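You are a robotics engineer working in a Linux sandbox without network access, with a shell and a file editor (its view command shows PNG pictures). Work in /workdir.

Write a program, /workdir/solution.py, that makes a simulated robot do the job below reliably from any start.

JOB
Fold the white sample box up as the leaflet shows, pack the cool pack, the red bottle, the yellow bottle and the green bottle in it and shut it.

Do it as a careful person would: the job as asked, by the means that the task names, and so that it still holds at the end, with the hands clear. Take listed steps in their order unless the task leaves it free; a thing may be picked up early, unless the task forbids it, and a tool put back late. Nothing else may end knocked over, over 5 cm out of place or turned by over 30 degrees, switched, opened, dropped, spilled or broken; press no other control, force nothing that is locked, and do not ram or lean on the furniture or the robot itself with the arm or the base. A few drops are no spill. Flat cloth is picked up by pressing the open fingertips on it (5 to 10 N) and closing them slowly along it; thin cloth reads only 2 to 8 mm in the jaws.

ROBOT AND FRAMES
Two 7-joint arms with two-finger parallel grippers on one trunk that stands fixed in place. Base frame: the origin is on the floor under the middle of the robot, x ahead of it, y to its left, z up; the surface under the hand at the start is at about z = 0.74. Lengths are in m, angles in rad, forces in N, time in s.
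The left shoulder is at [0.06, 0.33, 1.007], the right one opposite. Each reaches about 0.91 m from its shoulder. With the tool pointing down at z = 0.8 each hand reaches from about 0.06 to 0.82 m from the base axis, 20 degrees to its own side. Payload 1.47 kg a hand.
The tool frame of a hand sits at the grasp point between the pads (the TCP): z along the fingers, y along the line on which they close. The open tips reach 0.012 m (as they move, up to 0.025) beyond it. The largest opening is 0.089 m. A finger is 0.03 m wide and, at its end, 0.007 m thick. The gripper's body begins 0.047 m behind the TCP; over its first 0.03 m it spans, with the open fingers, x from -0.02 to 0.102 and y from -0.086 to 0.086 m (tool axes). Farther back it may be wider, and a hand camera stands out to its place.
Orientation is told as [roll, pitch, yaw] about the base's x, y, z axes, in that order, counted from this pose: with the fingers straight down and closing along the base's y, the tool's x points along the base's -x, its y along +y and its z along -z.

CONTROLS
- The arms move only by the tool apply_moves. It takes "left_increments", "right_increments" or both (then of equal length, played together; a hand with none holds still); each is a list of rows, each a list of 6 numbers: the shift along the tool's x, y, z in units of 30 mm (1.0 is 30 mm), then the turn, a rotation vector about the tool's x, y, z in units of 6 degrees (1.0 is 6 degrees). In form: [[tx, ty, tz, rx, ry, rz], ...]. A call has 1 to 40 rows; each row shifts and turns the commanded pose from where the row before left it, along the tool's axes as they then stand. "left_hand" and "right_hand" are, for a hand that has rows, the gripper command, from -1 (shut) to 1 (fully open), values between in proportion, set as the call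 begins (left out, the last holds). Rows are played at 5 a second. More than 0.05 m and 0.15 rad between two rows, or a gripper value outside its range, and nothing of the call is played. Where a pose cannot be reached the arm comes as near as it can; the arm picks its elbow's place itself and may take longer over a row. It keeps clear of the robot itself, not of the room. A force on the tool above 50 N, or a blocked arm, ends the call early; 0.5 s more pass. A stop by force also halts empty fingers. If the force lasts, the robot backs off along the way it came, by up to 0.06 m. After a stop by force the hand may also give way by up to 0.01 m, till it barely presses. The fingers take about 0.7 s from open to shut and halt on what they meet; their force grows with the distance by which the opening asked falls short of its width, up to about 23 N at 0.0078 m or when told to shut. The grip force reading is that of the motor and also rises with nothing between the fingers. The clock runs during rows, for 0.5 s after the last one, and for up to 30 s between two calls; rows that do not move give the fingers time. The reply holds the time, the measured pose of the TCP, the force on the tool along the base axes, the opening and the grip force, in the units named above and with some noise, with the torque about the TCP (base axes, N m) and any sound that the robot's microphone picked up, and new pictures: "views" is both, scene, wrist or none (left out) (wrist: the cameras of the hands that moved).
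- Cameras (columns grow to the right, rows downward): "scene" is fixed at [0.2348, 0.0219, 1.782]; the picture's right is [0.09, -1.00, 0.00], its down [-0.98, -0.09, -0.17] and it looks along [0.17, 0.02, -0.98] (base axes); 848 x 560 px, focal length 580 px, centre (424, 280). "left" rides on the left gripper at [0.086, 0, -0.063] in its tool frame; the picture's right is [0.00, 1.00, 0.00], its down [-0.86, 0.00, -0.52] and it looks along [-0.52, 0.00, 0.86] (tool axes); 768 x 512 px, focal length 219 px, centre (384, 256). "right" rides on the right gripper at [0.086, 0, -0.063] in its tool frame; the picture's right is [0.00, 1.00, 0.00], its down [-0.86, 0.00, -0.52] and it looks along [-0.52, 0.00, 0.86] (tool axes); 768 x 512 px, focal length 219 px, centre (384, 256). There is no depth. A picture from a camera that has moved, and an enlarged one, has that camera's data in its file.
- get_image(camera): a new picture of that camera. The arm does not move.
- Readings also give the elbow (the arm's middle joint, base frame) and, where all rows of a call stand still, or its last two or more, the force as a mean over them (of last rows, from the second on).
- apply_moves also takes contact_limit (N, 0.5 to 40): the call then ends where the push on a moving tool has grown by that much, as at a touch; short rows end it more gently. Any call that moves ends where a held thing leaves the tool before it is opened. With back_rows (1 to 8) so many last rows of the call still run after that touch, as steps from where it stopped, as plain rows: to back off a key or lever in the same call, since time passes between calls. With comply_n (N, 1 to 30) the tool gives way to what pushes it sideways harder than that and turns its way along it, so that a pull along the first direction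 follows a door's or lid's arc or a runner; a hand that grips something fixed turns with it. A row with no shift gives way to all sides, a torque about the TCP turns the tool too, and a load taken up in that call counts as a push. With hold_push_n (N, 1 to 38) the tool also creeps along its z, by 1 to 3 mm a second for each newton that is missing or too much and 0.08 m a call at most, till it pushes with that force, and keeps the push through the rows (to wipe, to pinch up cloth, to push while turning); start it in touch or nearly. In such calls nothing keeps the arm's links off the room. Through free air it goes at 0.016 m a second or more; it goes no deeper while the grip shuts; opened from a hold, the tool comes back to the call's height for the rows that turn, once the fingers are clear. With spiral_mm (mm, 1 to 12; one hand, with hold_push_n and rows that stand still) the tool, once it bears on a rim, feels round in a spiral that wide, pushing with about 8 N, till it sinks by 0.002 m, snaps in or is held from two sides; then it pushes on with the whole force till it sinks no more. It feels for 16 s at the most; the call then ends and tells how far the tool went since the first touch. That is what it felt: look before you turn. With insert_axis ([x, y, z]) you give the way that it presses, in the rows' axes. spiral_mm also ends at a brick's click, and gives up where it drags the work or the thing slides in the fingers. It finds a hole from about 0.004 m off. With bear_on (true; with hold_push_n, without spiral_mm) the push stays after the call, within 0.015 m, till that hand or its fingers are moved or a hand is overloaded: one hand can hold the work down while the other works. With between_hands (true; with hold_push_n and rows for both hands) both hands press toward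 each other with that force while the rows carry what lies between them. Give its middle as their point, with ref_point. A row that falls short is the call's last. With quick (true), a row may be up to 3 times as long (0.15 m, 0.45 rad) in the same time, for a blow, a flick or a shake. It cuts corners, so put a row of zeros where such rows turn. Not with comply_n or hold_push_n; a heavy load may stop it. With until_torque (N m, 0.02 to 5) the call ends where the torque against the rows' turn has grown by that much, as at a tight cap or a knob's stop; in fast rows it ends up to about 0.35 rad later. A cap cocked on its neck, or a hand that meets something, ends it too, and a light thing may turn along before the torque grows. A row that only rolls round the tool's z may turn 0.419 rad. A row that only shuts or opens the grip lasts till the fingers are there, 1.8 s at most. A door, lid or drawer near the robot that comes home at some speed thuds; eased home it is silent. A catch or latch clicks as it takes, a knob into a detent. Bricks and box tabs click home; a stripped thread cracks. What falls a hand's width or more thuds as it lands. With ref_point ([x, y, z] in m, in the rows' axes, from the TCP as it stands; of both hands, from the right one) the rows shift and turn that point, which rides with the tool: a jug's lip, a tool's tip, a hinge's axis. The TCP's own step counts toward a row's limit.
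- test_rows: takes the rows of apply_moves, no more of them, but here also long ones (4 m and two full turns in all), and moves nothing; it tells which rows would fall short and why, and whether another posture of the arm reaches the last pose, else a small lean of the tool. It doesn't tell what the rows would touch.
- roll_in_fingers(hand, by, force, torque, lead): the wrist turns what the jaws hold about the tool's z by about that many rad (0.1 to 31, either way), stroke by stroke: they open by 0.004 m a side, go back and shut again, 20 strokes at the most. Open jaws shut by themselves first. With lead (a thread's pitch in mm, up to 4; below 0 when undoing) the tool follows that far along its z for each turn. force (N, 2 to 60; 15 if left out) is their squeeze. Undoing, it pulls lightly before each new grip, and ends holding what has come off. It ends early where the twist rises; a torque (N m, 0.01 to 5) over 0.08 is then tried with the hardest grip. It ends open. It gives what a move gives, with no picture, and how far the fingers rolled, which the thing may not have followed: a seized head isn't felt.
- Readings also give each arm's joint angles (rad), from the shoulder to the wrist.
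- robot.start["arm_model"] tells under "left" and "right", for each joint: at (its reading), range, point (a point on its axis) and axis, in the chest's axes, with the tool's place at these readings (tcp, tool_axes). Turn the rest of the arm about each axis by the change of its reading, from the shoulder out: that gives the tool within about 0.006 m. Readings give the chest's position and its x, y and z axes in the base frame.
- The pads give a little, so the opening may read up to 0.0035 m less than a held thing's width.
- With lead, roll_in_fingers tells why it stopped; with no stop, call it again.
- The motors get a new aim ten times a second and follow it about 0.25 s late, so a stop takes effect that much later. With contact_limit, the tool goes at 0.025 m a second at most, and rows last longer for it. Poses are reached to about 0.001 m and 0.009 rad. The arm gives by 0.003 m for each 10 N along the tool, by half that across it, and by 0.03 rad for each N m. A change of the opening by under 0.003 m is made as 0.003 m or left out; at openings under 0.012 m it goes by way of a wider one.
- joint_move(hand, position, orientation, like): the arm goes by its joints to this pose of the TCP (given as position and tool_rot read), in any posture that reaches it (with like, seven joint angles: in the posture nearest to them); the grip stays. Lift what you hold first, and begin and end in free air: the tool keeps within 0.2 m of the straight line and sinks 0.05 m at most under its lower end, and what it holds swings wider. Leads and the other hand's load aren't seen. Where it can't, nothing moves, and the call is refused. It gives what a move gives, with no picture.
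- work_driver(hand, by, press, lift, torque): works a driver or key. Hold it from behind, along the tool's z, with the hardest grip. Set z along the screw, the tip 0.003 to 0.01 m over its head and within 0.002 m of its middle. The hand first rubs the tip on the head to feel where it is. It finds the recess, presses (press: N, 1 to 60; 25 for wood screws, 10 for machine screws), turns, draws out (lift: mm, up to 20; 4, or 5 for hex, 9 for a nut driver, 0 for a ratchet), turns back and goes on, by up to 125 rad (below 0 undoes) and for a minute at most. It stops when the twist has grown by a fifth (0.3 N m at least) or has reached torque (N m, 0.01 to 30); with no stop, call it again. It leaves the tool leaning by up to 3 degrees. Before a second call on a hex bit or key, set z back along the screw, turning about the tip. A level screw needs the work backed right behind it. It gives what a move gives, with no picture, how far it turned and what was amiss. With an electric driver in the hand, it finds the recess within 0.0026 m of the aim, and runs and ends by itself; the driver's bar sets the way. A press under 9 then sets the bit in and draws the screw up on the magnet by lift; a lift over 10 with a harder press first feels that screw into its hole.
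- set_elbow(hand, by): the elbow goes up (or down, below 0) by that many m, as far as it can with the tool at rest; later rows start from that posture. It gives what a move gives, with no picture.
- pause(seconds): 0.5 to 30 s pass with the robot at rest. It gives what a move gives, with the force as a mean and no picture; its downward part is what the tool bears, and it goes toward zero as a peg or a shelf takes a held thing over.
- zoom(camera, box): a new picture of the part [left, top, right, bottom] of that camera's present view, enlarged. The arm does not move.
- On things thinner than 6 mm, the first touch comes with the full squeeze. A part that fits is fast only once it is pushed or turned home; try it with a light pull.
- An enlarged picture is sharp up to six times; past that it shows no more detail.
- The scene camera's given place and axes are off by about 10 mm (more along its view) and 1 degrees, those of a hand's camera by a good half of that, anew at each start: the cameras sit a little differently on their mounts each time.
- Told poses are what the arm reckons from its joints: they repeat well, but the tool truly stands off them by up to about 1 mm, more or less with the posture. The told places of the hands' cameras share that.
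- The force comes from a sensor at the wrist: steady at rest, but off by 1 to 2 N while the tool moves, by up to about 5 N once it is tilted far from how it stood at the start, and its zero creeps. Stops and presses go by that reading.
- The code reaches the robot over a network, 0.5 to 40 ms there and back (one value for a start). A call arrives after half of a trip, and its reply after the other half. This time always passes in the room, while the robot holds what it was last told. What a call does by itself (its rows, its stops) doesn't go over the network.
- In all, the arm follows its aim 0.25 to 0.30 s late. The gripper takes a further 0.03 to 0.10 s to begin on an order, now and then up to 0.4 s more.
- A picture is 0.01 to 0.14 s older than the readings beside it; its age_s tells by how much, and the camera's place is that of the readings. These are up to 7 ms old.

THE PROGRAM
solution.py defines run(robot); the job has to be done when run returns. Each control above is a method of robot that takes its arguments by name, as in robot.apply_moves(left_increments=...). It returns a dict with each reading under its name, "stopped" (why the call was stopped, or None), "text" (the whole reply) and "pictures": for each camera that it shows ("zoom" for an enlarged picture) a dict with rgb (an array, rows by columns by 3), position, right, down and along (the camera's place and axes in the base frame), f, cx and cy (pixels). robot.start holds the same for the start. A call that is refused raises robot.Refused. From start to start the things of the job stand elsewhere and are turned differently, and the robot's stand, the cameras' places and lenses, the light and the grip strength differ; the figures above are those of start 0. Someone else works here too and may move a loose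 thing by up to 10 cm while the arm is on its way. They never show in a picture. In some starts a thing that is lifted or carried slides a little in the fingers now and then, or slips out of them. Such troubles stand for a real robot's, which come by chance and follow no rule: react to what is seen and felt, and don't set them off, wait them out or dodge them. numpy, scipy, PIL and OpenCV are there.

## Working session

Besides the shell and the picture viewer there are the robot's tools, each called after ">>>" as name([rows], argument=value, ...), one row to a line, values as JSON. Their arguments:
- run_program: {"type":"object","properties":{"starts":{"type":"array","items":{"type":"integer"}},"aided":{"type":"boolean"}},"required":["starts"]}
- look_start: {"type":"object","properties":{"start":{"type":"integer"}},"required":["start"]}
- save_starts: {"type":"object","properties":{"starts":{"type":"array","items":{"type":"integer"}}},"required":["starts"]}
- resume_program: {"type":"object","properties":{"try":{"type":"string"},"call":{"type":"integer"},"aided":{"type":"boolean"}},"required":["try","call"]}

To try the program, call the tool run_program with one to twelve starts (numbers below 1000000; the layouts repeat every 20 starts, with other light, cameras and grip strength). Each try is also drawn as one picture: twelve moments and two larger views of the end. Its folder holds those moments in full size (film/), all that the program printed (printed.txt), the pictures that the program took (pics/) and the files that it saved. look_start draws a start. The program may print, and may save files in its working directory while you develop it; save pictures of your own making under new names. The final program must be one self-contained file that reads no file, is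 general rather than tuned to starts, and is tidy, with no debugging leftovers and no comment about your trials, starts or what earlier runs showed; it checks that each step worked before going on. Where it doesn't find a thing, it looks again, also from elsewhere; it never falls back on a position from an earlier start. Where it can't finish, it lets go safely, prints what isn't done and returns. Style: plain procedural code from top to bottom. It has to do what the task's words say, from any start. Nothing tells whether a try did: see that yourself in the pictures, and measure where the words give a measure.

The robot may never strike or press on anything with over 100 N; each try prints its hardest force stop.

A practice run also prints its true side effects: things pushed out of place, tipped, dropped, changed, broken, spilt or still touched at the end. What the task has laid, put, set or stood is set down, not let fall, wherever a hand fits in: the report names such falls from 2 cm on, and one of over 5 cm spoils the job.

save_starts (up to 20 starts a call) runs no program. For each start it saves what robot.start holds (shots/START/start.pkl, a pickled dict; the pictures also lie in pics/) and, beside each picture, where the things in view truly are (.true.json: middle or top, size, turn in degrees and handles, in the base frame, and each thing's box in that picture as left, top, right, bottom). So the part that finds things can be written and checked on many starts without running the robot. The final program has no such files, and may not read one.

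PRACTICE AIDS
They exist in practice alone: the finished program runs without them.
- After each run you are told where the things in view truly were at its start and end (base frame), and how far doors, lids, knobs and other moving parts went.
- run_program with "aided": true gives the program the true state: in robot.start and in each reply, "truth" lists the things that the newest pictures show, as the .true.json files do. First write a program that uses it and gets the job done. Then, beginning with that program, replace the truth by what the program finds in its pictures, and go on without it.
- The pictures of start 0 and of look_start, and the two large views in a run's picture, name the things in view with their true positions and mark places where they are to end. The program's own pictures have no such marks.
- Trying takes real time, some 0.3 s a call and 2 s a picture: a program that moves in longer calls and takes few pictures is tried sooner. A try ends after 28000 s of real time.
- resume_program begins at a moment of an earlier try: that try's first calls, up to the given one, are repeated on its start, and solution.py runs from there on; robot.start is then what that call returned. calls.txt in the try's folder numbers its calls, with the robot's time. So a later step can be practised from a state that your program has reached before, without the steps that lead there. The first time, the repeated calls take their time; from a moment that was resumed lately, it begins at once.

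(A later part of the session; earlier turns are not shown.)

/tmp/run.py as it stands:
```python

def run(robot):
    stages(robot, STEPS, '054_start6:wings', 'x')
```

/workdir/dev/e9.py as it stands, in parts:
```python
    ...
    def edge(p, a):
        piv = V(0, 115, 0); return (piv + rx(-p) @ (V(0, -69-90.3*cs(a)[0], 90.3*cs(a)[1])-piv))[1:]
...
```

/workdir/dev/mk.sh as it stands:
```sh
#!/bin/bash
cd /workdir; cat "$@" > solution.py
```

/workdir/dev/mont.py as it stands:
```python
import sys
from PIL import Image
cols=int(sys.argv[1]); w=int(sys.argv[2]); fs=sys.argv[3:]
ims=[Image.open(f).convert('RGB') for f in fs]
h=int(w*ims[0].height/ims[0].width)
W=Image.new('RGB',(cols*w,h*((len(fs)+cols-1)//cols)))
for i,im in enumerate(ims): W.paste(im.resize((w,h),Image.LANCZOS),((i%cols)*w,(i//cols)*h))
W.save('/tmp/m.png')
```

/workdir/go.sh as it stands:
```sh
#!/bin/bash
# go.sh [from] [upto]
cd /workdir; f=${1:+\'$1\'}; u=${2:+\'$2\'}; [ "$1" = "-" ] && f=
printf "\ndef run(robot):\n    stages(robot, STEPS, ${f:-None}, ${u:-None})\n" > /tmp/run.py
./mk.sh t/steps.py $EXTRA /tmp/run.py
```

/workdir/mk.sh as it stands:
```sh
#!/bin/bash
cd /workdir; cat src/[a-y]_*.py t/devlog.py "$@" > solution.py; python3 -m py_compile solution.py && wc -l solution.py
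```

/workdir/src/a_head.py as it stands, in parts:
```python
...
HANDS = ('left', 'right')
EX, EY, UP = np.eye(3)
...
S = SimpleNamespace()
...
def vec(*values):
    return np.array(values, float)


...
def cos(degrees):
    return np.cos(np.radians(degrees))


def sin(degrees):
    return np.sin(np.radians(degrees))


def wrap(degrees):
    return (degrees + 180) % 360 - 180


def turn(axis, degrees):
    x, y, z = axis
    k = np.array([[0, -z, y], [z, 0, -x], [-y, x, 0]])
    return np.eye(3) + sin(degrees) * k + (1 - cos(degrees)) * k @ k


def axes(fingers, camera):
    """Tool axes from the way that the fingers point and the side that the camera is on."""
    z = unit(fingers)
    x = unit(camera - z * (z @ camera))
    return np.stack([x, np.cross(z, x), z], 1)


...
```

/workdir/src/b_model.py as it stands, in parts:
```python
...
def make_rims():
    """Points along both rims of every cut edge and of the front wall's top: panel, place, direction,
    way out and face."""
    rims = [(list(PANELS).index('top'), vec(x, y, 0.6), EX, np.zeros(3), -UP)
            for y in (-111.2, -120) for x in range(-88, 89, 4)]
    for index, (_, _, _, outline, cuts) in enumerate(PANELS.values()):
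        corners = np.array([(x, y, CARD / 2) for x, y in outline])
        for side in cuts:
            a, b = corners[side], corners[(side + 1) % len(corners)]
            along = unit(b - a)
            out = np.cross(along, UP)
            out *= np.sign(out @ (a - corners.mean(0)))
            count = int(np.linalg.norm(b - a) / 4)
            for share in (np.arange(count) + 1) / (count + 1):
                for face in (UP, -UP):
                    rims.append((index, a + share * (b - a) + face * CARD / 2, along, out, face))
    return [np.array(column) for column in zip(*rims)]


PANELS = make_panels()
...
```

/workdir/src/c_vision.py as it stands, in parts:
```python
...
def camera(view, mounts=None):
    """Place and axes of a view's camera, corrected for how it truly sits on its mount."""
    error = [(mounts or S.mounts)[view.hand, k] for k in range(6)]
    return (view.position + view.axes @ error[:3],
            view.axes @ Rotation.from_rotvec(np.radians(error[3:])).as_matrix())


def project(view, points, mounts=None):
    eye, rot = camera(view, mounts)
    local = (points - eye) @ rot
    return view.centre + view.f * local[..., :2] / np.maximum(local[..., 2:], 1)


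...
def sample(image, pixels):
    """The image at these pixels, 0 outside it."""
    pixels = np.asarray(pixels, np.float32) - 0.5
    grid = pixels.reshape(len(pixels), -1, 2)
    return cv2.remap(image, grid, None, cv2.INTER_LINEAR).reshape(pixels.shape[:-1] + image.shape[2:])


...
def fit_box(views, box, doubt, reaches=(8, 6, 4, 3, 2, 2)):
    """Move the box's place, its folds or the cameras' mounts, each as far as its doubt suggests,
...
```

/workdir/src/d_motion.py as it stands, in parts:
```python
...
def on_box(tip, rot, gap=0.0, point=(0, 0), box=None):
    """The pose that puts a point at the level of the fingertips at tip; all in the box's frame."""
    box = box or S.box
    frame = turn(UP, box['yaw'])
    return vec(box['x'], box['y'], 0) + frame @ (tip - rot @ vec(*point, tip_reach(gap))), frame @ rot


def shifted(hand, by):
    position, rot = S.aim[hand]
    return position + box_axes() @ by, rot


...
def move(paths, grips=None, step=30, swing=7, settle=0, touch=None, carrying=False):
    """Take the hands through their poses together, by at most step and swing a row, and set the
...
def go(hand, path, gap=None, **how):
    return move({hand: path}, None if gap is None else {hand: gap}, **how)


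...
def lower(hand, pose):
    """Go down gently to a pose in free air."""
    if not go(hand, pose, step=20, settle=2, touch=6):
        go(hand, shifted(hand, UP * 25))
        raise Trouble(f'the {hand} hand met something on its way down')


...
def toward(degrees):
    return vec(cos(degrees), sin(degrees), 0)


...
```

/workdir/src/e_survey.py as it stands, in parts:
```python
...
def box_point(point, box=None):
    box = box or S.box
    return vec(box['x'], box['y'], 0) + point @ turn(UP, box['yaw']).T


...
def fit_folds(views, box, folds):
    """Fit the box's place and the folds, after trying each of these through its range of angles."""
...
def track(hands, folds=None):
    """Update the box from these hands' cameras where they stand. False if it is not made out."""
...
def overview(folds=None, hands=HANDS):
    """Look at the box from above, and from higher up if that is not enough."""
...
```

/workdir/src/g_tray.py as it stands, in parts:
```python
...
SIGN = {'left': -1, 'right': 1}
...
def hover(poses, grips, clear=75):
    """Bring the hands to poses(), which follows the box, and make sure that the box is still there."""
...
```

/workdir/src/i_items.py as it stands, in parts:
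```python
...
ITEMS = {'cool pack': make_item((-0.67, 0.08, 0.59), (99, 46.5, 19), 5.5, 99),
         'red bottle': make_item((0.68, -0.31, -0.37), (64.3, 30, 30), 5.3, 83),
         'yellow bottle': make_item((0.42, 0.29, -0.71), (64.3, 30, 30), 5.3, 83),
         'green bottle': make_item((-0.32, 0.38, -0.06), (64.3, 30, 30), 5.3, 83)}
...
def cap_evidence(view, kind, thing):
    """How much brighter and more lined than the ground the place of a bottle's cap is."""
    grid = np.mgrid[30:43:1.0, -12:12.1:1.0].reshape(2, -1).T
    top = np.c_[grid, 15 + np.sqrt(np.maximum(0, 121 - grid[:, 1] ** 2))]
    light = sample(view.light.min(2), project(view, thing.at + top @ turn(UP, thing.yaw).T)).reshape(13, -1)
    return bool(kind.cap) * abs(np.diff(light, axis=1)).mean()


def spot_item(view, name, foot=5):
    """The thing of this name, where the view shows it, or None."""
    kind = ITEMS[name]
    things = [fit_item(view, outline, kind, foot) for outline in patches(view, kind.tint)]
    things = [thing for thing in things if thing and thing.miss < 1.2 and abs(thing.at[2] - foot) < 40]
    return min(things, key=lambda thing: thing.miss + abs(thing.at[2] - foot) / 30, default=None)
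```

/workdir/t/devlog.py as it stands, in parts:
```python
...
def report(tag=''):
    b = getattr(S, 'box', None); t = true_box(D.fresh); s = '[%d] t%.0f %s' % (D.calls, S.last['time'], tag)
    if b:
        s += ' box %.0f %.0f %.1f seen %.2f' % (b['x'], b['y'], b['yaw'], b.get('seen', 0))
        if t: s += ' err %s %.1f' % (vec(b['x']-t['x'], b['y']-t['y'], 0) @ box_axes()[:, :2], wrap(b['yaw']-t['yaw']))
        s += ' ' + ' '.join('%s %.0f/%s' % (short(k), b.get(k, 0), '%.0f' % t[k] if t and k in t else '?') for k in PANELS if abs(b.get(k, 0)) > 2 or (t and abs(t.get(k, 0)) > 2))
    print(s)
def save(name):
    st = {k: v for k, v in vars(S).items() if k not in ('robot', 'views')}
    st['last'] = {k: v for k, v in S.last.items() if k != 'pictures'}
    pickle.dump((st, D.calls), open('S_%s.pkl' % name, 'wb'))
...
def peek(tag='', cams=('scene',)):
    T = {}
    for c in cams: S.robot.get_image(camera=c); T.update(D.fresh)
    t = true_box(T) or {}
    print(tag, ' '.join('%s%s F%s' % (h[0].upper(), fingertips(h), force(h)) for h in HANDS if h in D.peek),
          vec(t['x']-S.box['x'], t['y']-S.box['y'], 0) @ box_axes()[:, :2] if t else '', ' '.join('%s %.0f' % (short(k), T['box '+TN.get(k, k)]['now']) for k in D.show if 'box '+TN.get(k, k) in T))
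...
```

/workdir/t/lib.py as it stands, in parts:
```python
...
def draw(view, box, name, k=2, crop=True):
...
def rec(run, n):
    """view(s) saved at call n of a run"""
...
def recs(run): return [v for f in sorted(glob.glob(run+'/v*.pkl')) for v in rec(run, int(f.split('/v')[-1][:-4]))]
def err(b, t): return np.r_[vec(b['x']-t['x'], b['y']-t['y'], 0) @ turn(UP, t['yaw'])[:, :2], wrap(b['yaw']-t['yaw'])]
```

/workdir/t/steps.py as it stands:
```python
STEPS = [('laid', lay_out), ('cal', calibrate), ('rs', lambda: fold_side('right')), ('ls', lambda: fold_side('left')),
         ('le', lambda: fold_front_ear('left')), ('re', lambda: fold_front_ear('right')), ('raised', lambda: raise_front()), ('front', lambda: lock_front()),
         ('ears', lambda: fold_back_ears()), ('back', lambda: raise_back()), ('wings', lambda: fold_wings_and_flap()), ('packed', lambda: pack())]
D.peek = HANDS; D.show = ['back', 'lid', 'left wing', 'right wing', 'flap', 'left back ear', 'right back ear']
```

```bash
cd /workdir; python3 - <<'E'
def sub(f,a,b):
    s=open(f).read(); assert s.count(a)==1,(f,a,s.count(a)); open(f,'w').write(s.replace(a,b))
sub('src/b_model.py','''    """Points along both rims of every cut edge and of the front wall's top: panel, place, direction,
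    way out and face."""
    rims = [(list(PANELS).index('top'), vec(x, y, 0.6), EX, np.zeros(3), -UP)
            for y in (-111.2, -120) for x in range(-88, 89, 4)]
''','''    """Points along both rims of every cut edge, and along the outer edges of the front wall's top and
    of the lid: panel, place, direction, way out and face."""
    top, lid = (list(PANELS).index(name) for name in ('top', 'lid'))
    rims = [(panel, vec(x, y, 0.6), EX, np.zeros(3), -UP) for x in range(-84, 85, 4)
            for panel, y in ((top, -111.2), (top, -120), (lid, 111), (lid, 241.3))]
    rims += [(lid, vec(x, y, 0.6), EY, np.zeros(3), -UP) for x in (-93, 93) for y in range(122, 232, 4)]
''')
open('src/k_shut.py','w').write('''

# ---------------------------------------------------------------- step 9: shutting the box

def lid_point(back, lid, along, inward, x=0):
    """A point so far along the lid from its crease and so far in from it."""
    return vec(x, 69 + 43 * cos(back) + along * cos(back + lid) - inward * sin(back + lid),
               1.5 + 43 * sin(back) + along * sin(back + lid) + inward * cos(back + lid))


def wing_push(hand, back, lid, wing, twist=35, off=0):
    """The half open fingers behind a wing: one presses it in, the other lies on the lid's edge."""
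    s, gap = SIGN[hand], 32
    rot = turn(EY, 35 * s) @ axes(-UP, vec(sin(twist) * s, cos(twist), 0))
    rear = np.sign(rot[1, 1])
    normal = lid_point(back, lid, 0, 1) - lid_point(back, lid, 0, 0)
    inward = -rear * gap * normal @ rot[:, 1] - max(0, 30 * normal @ rot[:, 0]) - 1.5 if twist == 35 else 17
    x = 89.4 + (inward * cos(wing) + 1.5) / sin(wing) + 7 * max(0, sin(twist - wing)) + off
    return on_box(lid_point(back, lid, 100, inward, s * x), rot, gap, (-15, -rear * gap / 2))


def push_wings(stages, **how):
    move({hand: [wing_push(hand, *stage) for stage in stages] for hand in HANDS}, settle=2, **how)


def tuck_wings():
    """Bring the lid up and over with both hands, its wings pressed in so that they pass inside the sides."""
    def above():
        poses = {hand: wing_push(hand, 45, 0, 50, 90, 45) for hand in HANDS}
        return {hand: (position + UP * 60, rot) for hand, (position, rot) in poses.items()}

    hover(above, dict(left=32, right=32), 150); report('above')
    push_wings([(45, 0, 50, 90, 35), (24, 0, 50, 90, 30)])
    push_wings([(24, 0, 50, 90), (35, 0, 50, 90), (48, 2, 50, 90), (60, 4, 52, 90), (72, 5, 54, 90),
                (83, 7, 56, 90)], step=12); peek('b83', ('scene', 'left', 'right'))
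    push_wings([(84, 7, 65, 78), (85, 7, 75, 64), (86, 8, 86, 50), (87, 8, 97)], step=8, swing=4.5); peek('b87', ('scene', 'left', 'right'))
    for angles in ((12, 20, 28, 36), (44, 52, 58), (64, 69)):
        push_wings([(90, lid, 97) for lid in angles], step=8); peek('l%d' % angles[-1], ('scene', 'left', 'right'))
    push_wings([(90, 69, 97, 35, 5)], step=4)
    S.box.update({'back': 85, 'lid': 68, 'left wing': 87, 'right wing': 87})
    S.box.update(zip('xy', box_point(-5 * EY)))
    track(HANDS, {'lid': (55, 80)})


def straddle(slope, back=0, up=0):
    """The left hand's open fingers astride the lid's crease: one behind the box, one on the lid."""
    gap, rot = 80, turn(EX, -slope - 7) @ axes(-UP, -EX)
    height = 44.5 + (1.5 - 1.5 * sin(slope) - gap * sin(7)) / cos(slope)
    return on_box(vec(0, 70.5 + back, height + up), rot, gap, (0, np.sign(rot[1, 1]) * gap / 2))


def tuck_flap():
    """With the left hand backing the box, press the flap in and the lid down till the flap is behind the wall."""
    def finger(tip):
        return on_box(tip, turn(EX, 15) @ axes(-UP, -EY), point=(-15, 0))

    def on_flap(slope, angle):
        return finger(lid_point(90, 90 - slope, 128.3 + 21.5 * cos(angle) + 1.5 * sin(angle),
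                                21.5 * sin(angle) - 1.5 * cos(angle)) + 3.5 * EY)

    go('left', [shifted('left', vec(-10, 0, 40)), straddle(21, 15, 40)])
    go('left', straddle(21, 15, 12), 80, settle=2)
    go('left', [straddle(21, 15), straddle(21, 0.5)], step=4, settle=2); peek('backed', ('scene', 'left', 'right'))
    go('right', [shifted('right', vec(15, 0, 40)), on_box(vec(120, -90, 110), axes(-UP, vec(-1, 0.3, 0))),
                 finger(vec(0, -95, 100))], 0, settle=1)
    track(HANDS, {'lid': (55, 80), 'flap': (45, 70)}); report('front')
    lower('right', finger(vec(0, -92, 72)))
    move(dict(left=straddle(21, 0.5), right=[finger(vec(0, -78, 72))] + [on_flap(22, a) for a in (80, 92, 105)]),
         step=4, settle=2); peek('tuck', ('scene', 'left', 'right'))
    for slopes in ((20, 18), (16, 14), (13, 11.5)):
        move(dict(left=[straddle(slope, 0.5, -2.5) for slope in slopes],
                  right=[on_flap(slope, 105) for slope in slopes]), step=4, settle=2); peek('e%d' % slopes[-1], ('scene', 'left', 'right'))
    go('right', [finger(vec(0, -70, 52)), finger(vec(0, -80, 85))], step=10)
    go('left', np.cumsum([S.aim['left'][0]], 0) is None or [shifted('left', vec(*by)) for by in ((0, 4, 12), (0, 29, 62), (-200, 29, 130))])
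    S.box.update(back=87, lid=80, flap=92)


def press_lid():
    """Press the lid's front down till it is flush. False if it does not go."""
    def pressing(z):
        return on_box(vec(0, -43, z), axes(-UP, -EY))

    go('right', pressing(95), settle=2)
    track(['right'], {'lid': (65, 95)}); report('press')
    flush = go('right', pressing(46.5), step=20, settle=2, touch=12); peek('pressed', ('scene', 'right'))
    go('right', pressing(100), step=10)
    return flush


def shut():
    tuck_wings(); report('tucked'); save('tucked')
    tuck_flap()
    press_lid()
    S.box.update(lid=91, flap=88)
    overview({'lid': (65, 100)})
'''.replace("np.cumsum([S.aim['left'][0]], 0) is None or ",""))
E
sed -i "s/('packed', lambda: pack())\]/('packed', lambda: pack()), ('shut', lambda: shut())]/" t/steps.py; ./go.sh 054_start6:wings
```

```text
1718 solution.py
```

>>> resume_program(try="054_start6", call=263, aided=true)

```text
start 6: the program ran to its end; ended at 634 s after 108 calls; force stops 0; side effects: none; picture: runs/058_start6/film.png
truly, at the start (base frame, m): white sample box middle [0.473, 0.152, 0.741], turned -4.0 degrees; cool pack middle [0.52, -0.296, 0.758], turned -68.0 degrees; white sample box inside top [0.473, 0.154, 0.743], turned -4.0 degrees; red bottle middle [0.421, -0.214, 0.763], turned -68.0 degrees; yellow bottle middle [0.477, -0.191, 0.763], turned -68.0 degrees; green bottle middle [0.532, -0.168, 0.763], turned -68.0 degrees; white sample board middle [0.497, -0.24, 0.744], turned -68.0 degrees; white sample box front wall middle [0.466, 0.061, 0.741], turned to -0.0 degrees (shut 90.0, open 0.0); white sample box left side middle [0.355, 0.16, 0.741], turned to 0.0 degrees (shut 90.0, open 0.0); white sample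 box wall top middle [0.465, 0.037, 0.741], turned to -0.0 degrees (shut 90.0, open 0.0); white sample box back wall middle [0.479, 0.243, 0.741], turned to -0.0 degrees (shut 90.0, open 0.0); white sample box left front ear middle [0.349, 0.067, 0.741], turned to -0.0 degrees (shut 90.0, open 0.0); white sample box inner wall middle [0.463, 0.012, 0.741], turned to 0.0 degrees (shut 90.0, open 0.0); white sample box left back ear middle [0.361, 0.25, 0.741], turned to 0.0 degrees (shut 90.0, open 0.0); white sample box right side middle [0.591, 0.144, 0.741], turned to 0.0 degrees (shut 90.0, open 0.0); white sample box right front ear middle [0.584, 0.051, 0.741], turned to -0.0 degrees (shut 90.0, open 0.0)
truly, at the end (base frame, m): white sample box middle [0.426, 0.222, 0.741], turned -92.0 degrees; cool pack middle [0.431, 0.276, 0.753], turned -91.0 degrees; white sample box inside top [0.427, 0.222, 0.743], turned -92.0 degrees; red bottle middle [0.428, 0.233, 0.758], turned -2.0 degrees; yellow bottle middle [0.427, 0.199, 0.758], turned -2.0 degrees; green bottle middle [0.532, -0.168, 0.763], turned -68.0 degrees; white sample box left side middle [0.428, 0.319, 0.763], turned to 88.8 degrees (shut 90.0, open 0.0); white sample box wall top middle [0.36, 0.223, 0.785], turned to 84.8 degrees (shut 90.0, open 0.0); white sample box right side middle [0.423, 0.125, 0.763], turned to 88.8 degrees (shut 90.0, open 0.0); white sample box inner wall middle [0.363, 0.223, 0.764], turned to 94.2 degrees (shut 90.0, open 0.0); white sample box front wall middle [0.356, 0.224, 0.763], turned to 89.3 degrees (shut 90.0, open 0.0); white sample box left lid wing middle [0.574, 0.32, 0.821], turned to 49.1 degrees (shut 90.0, open 0.0); white sample box left back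 ear middle [0.493, 0.292, 0.763], turned to 90.2 degrees (shut 90.0, open 0.0); white sample box right back ear middle [0.489, 0.147, 0.763], turned to 90.3 degrees (shut 90.0, open 0.0); white sample box right lid wing middle [0.568, 0.116, 0.822], turned to 51.0 degrees (shut 90.0, open 0.0); white sample box back wall middle [0.511, 0.219, 0.755], turned to 40.0 degrees (shut 90.0, open 0.0)
truly, parts that move: white sample box front wall turns from 90 (shut) to 0 (open) degrees: -0 at the start, -0 to 89.3 on the way, 89.3 at the end; white sample box left side turns from 90 (shut) to 0 (open) degrees: 0 at the start, 0 to 88.8 on the way, 88.8 at the end; white sample box wall top turns from 90 (shut) to 0 (open) degrees: -0 at the start, -0 to 84.8 on the way, 84.8 at the end; white sample box back wall turns from 90 (shut) to 0 (open) degrees: -0 at the start, -0 to 40 on the way, 40 at the end; white sample box left front ear turns from 90 (shut) to 0 (open) degrees: -0 at the start, -0 to 89.5 on the way, 89.5 at the end; white sample box inner wall turns from 90 (shut) to 0 (open) degrees: 0 at the start, 0 to 94.2 on the way, 94.2 at the end; white sample box left back ear turns from 90 (shut) to 0 (open) degrees: 0 at the start, 0 to 90.2 on the way, 90.2 at the end; white sample box right side turns from 90 (shut) to 0 (open) degrees: 0 at the start, 0 to 88.8 on the way, 88.8 at the end
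[278] t501 over box 426 222 -91.4 seen 0.74 err [-1.2 -0.2] -0.3 front 90/89 top 82/85 inner 97/94 back 41/40 ls 89/89 lfe 90/90 lbe 91/90 lw 50/49 rs 89/? rfe 90/? rbe 91/90 rw 52/?
   [280] STOP stopped in row 5 (right hand): the force on the tool changed by as much as was asked; the 
[283] cool pack at [-54.4   0.3   3. ] -90 miss 0.72 true [-54.5   3.8  13. ] 0 tilt 0
[293] t527 over box 425 222 -91.5 seen 0.74 err [ 0.3 -0.4] 0.2 front 90/89 top 82/85 inner 97/94 back 41/40 ls 89/89 lfe 90/90 lbe 91/90 lw 50/? rs 89/89 rfe 90/? rbe 91/90 rw 52/?
[298] red bottle at [-7.2  1.9  3. ] 90 miss 1.17 true [-11.5   2.5  18. ] 89 tilt 0
[312] t561 over box 425 226 -91.3 seen 0.85 err [-4.1 -0.2] 0.3 front 90/89 top 82/85 inner 97/94 back 41/40 ls 89/89 lfe 90/90 lbe 90/90 lw 50/? rs 89/89 rfe 90/? rbe 91/90 rw 52/?
[321] yellow bottle at [ 25.3 -16.6   3. ] -89 miss 0.35 true [26.8  2.2 18. ] 89 tilt 0
 report(n); save(n)
    ~^^
  File "solution.py", line 1714, in <lambda>
    ('ears', lambda: fold_back_ears()), ('back', lambda: raise_back()), ('wings', lambda: fold_wings_and_flap()), ('packed', lambda: pack()), ('shut', lambda: shut())]
                                                                                                                                     ~~~~^^
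  File "solution.py", line 1511, in pack
    pack_item(name, edge)
    ~~~~~~~~~^^^^^^^^^^^^
  File "solution.py", line 1493, in pack_item
    hold = pick(name)
  File "solution.py", line 1439, in pick
    raise Trouble(f'the {name} does not stay in sight')
<run_path>.Trouble: the yellow bottle does not stay in sight

[371] t634 failed box 425 226 -91.3 seen 0.85 err [-4.1 -0.2] 0.3 front 90/89 top 82/85 inner 97/94 back 41/40 ls 89/89 lfe 90/? lbe 90/90 lw 50/49 rs 89/89 rfe 90/? rbe 91/90 rw 52/51
```

```bash
cd /workdir; cat > /tmp/a.py <<'E'
exec(open('/workdir/t/lib.py').read())
run='/workdir/runs/058_start6'
v=rec(run,312)[0]; S.mounts=v.d['mounts']; S.mount_doubt=2; S.locked=dict.fromkeys(['front','top','inner','left side','right side','left front ear','right front ear'])
v=rec(run,312)[0]; b=v.d['box']; print(err(b,v.true))
f=fit_folds([v],b,{}); print(err(f,v.true),f['seen'],f['merit']); draw(v,f,'/tmp/s0.png',k=2,crop=False)
g=fit_box([v],b,dict(x=2,y=2,yaw=1),(3,2,2)); print(err(g,v.true),g['seen'],g['merit'])
w=rec(run,298)[0]; draw(w,w.d['box'],'/tmp/s1.png',k=2,crop=False)
import os; os.system('python3 /workdir/dev/mont.py 2 900 /tmp/s0.png /tmp/s1.png')
E
python3 /tmp/a.py; sed -n '28,36p;48,58p' runs/058_start6/trace.txt | cut -c1-130
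```

```text
[ 0.29 -0.39  0.18]
[-4.08 -0.25  0.33] 0.84757066 79.94531
[ 0.85 -0.23  0.33] 0.78212446 73.765045
291 carry:1451<put:1465<pack_item:1495 | R3 tip[435.6   6.4  53.1] F[-0.   0.7 -0.9] g82.8
292 carry:1451<put:1466<pack_item:1495 | R25 tip[-11.4   1.8  57.9] F[ 0.1  0.6 -0.8] g82.8
293 track:688<put:1468<pack_item:1495 right true [-0.2 -0.3] -0.3 front 89 top 85 inner 94 back 40 ls 89 lfe 90 lbe 90 rs 89 rbe 9
294 carry:1451<put:1470<pack_item:1495 | R2 tip[-11.5   2.6  57.9] F[ 0.3  0.6 -0.5] g82.8
295 put:1472<pack_item:1495<pack:1511 | R5 tip[-12.3   2.7   8.5] F[-0.1  0.7  0.3] g82.8
296 put:1478<pack_item:1495<pack:1511 | R4 tip[-11.8   2.5  10.4] F[-0.   0.8  0.1] g88.8
297 put:1479<pack_item:1495<pack:1511 | R6 tip[-12.    2.4  72.4] F[-0.2  0.6 -0.3] g88.8
298 pack_item:1499<pack:1511 right true [-0.3  0.4] -0.2 front 89 top 85 inner 94 back 40 ls 89 lfe 90 lbe 90 rs 89 rbe 90
299 fly:575<pick:1429<pack_item:1493 | R18 tip[412.5  61.9 181.4] F[-0.2  0.5  0. ] g88.8
311 carry:1451<put:1466<pack_item:1495 | R26 tip[27.6  2.  57.6] F[ 0.1  0.6 -0.5] g83.2
312 track:688<put:1468<pack_item:1495 right true [-0.3  0.4] -0.2 front 89 top 85 inner 94 back 40 ls 89 lfe 90 lbe 90 rs 89 rbe 9
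313 carry:1451<put:1470<pack_item:1495 | R2 tip[27.5  1.5 57.8] F[ 0.3  0.9 -0.5] g83.2
314 put:1472<pack_item:1495<pack:1511 | R5 tip[27.3  1.7  8.5] F[-0.1  0.6 -0. ] g83.2
315 put:1478<pack_item:1495<pack:1511 | R4 tip[27.3  1.8 10.6] F[0.1 0.5 0. ] g88.8
316 put:1479<pack_item:1495<pack:1511 | R6 tip[27.5  1.  72.7] F[0.1 0.6 0. ] g88.8
317 pack_item:1499<pack:1511 right true [4.1 0.2] -0.3 front 89 top 85 inner 94 back 40 ls 89 lfe 90 lbe 90 rs 89 rbe 90
318 fly:575<look_for:1373<pack_item:1500 | R10 tip[ 80.3 -32.6 203.2] F[ 0.1  0.7 -0.1] g88.8
319 swing_to:531<fly:576<look_for:1373 | R0 tip[ 78.6 -32.  204.1] F[ 0.3  0.6 -0.3] g88.8
320 fly:577<look_for:1373<pack_item:1500 | R2 tip[ 78.6 -32.2 203.8] F[ 0.1  0.7 -0.1] g88.8
321 look_for:1374<pack_item:1500<pack:1511 right true [4.1 0.1] -0.3 front 89 top 85 inner 94 ls 89 lfe 90 lbe 90 lw 49 rs 89 rbe 
```

View /tmp/m.png

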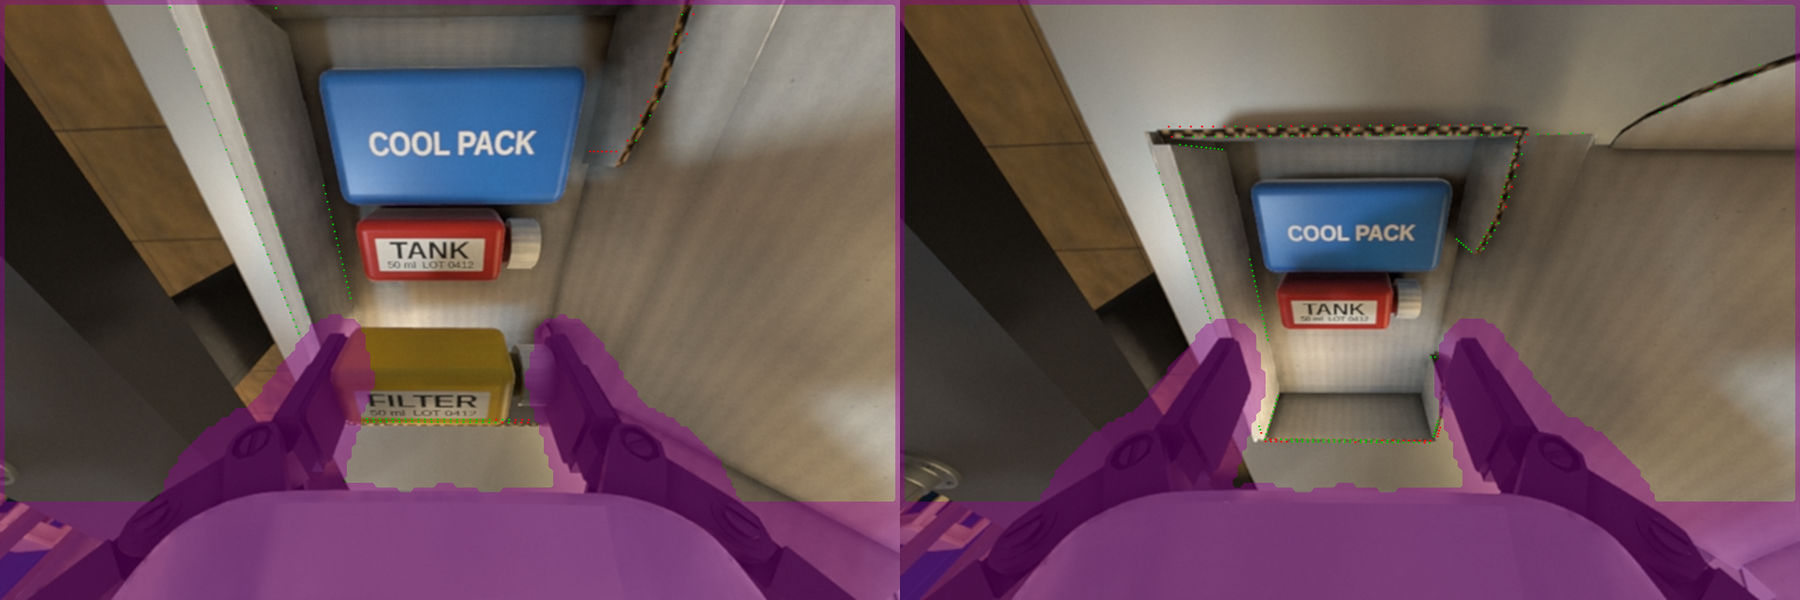

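```bash
cd /workdir; cat > t/t7.py <<'E'
exec(open('/workdir/t/lib.py').read())
import sys
def ev2(view, kind, thing):
    grid = np.mgrid[32:41:1.0, -15:15.1:1.0].reshape(2, -1).T
    top = np.c_[grid, 15 + np.sqrt(np.maximum(0, 121 - grid[:, 1] ** 2))]
    light = sample(view.light.min(2), project(view, thing.at + top @ turn(UP, thing.yaw).T)).reshape(9, -1)
    return np.median(abs(np.diff(light, axis=1)).mean(1))
for run in sys.argv[1:]:
  run='/workdir/runs/'+run
  V=recs(run); S.mounts=V[-1].d['mounts']; S.mount_doubt=2; V=recs(run)
  for v in V:
    for k in list(ITEMS)[1:]:
        th=spot_item(v,k); t=v.T.get(k)
        if th and t:
            yaw=t['yaw']; e=(th.at-1000*vec(*t['centre'][:2],t['foot_top_z'][0]-0.74))@turn(UP,yaw)
            o=SimpleNamespace(at=th.at-2*ITEMS[k].cap*toward(th.yaw),yaw=th.yaw+180)
            a,b=cap_evidence(v,ITEMS[k],th),cap_evidence(v,ITEMS[k],o); c,d=ev2(v,ITEMS[k],th),ev2(v,ITEMS[k],o)
            if abs(wrap(th.yaw-yaw))>20 or a<2*b or c<2*d: print(v.n,k[:5],e.round(0),'%.0f'%wrap(th.yaw-yaw),'miss %.2f'%th.miss,'d %.0f'%np.linalg.norm(camera(v)[0]-th.at), 'cap %.3f %.3f | %.3f %.3f'%(a,b,c,d), 'z%.0f'%(1000*t['foot_top_z'][0]-740))
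E
python3 t/t7.py 058_start6 055_start6 | head -50
```

```text
263 red b [-17.   1.  -1.] 180 miss 0.11 d 415 cap 0.064 0.060 | 0.062 0.054 z8
263 yello [-17.  -1.  -1.] -179 miss 0.12 d 389 cap 0.061 0.050 | 0.061 0.048 z8
263 green [-17.  -0.  -1.] -180 miss 0.17 d 371 cap 0.060 0.050 | 0.061 0.044 z8
272 yello [-0. -1. -0.] 1 miss 0.67 d 207 cap 0.034 0.035 | 0.046 0.024 z8
272 green [-6. -1. -4.] 1 miss 0.64 d 198 cap 0.055 0.043 | 0.057 0.053 z8
298 red b [-1. -4. -3.] 1 miss 1.17 d 176 cap 0.044 0.024 | 0.045 0.023 z3
306 green [-6. -4. -5.] -1 miss 0.39 d 171 cap 0.040 0.022 | 0.031 0.006 z8
317 red b [ 0. -4.  1.] -1 miss 0.94 d 158 cap 0.043 0.028 | 0.043 0.031 z3
321 red b [ 0. -0.  2.] -0 miss 0.21 d 303 cap 0.033 0.018 | 0.047 0.016 z3
321 yello [-19.   1.   2.] -179 miss 0.35 d 300 cap 0.025 0.024 | 0.024 0.035 z3
325 red b [ 1. -3.  1.] 0 miss 1.15 d 150 cap 0.041 0.026 | 0.041 0.025 z3
329 yello [-0.  1.  1.] -0 miss 0.32 d 302 cap 0.030 0.025 | 0.043 0.025 z3
333 red b [ 0. -3.  1.] -0 miss 1.14 d 150 cap 0.058 0.028 | 0.054 0.030 z3
337 red b [ 0. -0.  3.] -0 miss 0.25 d 302 cap 0.035 0.018 | 0.047 0.013 z3
337 yello [-18.   1.   3.] -177 miss 0.32 d 299 cap 0.027 0.024 | 0.028 0.027 z3
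341 red b [ 1. -4.  2.] -1 miss 1.15 d 150 cap 0.040 0.024 | 0.039 0.024 z3
345 yello [-18.   2.   2.] -178 miss 0.32 d 300 cap 0.026 0.025 | 0.026 0.036 z3
349 red b [ 1. -4.  1.] 1 miss 1.12 d 151 cap 0.045 0.026 | 0.042 0.028 z3
353 yello [0. 2. 2.] 1 miss 0.40 d 300 cap 0.024 0.024 | 0.036 0.023 z3
357 red b [-0. -4. -1.] 0 miss 1.04 d 151 cap 0.053 0.027 | 0.052 0.031 z3
361 yello [-18.   2.   5.] -178 miss 0.36 d 297 cap 0.028 0.024 | 0.029 0.029 z3
365 red b [ 1. -3.  1.] 0 miss 1.13 d 151 cap 0.044 0.027 | 0.042 0.025 z3
369 yello [-18.   2.   3.] -177 miss 0.33 d 299 cap 0.023 0.024 | 0.023 0.031 z3
370 yello [-402.  271.  -23.] 178 miss 1.05 d 521 cap 0.060 0.021 | 0.055 0.018 z3
371 yello [0. 2. 2.] 2 miss 0.39 d 300 cap 0.026 0.022 | 0.037 0.022 z3
263 red b [-17.   0.  -1.] 180 miss 0.12 d 415 cap 0.065 0.062 | 0.062 0.057 z8
263 yello [-17.  -1.  -1.] -179 miss 0.12 d 389 cap 0.060 0.049 | 0.061 0.045 z8
263 green [-17.  -1.  -2.] -179 miss 0.15 d 372 cap 0.059 0.049 | 0.060 0.043 z8
268 yello [-1. -1. -0.] 2 miss 0.54 d 235 cap 0.038 0.019 | 0.042 0.010 z8
268 green [-4. -1. -4.] 1 miss 0.37 d 227 cap 0.044 0.023 | 0.049 0.007 z8
270 yello [-18.  -0.   1.] -179 miss 0.79 d 207 cap 0.049 0.033 | 0.033 0.051 z8
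270 green [-6. -1. -3.] 1 miss 0.75 d 187 cap 0.067 0.055 | 0.059 0.059 z8
```

```bash
cd /workdir; ls; ls src t; wc -l src/*.py; cat mk.sh go.sh
```

```text
__pycache__
dev
go.sh
mk.sh
pics
runs
shots
solution.py
src
start0
t
src:
a_head.py
b_model.py
c_vision.py
d_motion.py
e_survey.py
f_plan.py
g_tray.py
h_lid.py
i_items.py
j_pack.py
k_shut.py
y_main.py

t:
devlog.py
lib.py
r1.py
r2.py
show.py
steps.py
t1.py
t2.py
t3.py
t4.py
t5.py
t6.py
t7.py
x.py
   70 src/a_head.py
   94 src/b_model.py
  191 src/c_vision.py
  222 src/d_motion.py
  136 src/e_survey.py
  160 src/f_plan.py
  267 src/g_tray.py
  123 src/h_lid.py
   83 src/i_items.py
  166 src/j_pack.py
   95 src/k_shut.py
    8 src/y_main.py
 1615 total
#!/bin/bash
cd /workdir; cat src/[a-y]_*.py t/devlog.py "$@" > solution.py; python3 -m py_compile solution.py && wc -l solution.py
#!/bin/bash
# go.sh [from] [upto]
cd /workdir; f=${1:+\'$1\'}; u=${2:+\'$2\'}; [ "$1" = "-" ] && f=
printf "\ndef run(robot):\n    stages(robot, STEPS, ${f:-None}, ${u:-None})\n" > /tmp/run.py
./mk.sh t/steps.py $EXTRA /tmp/run.py
```

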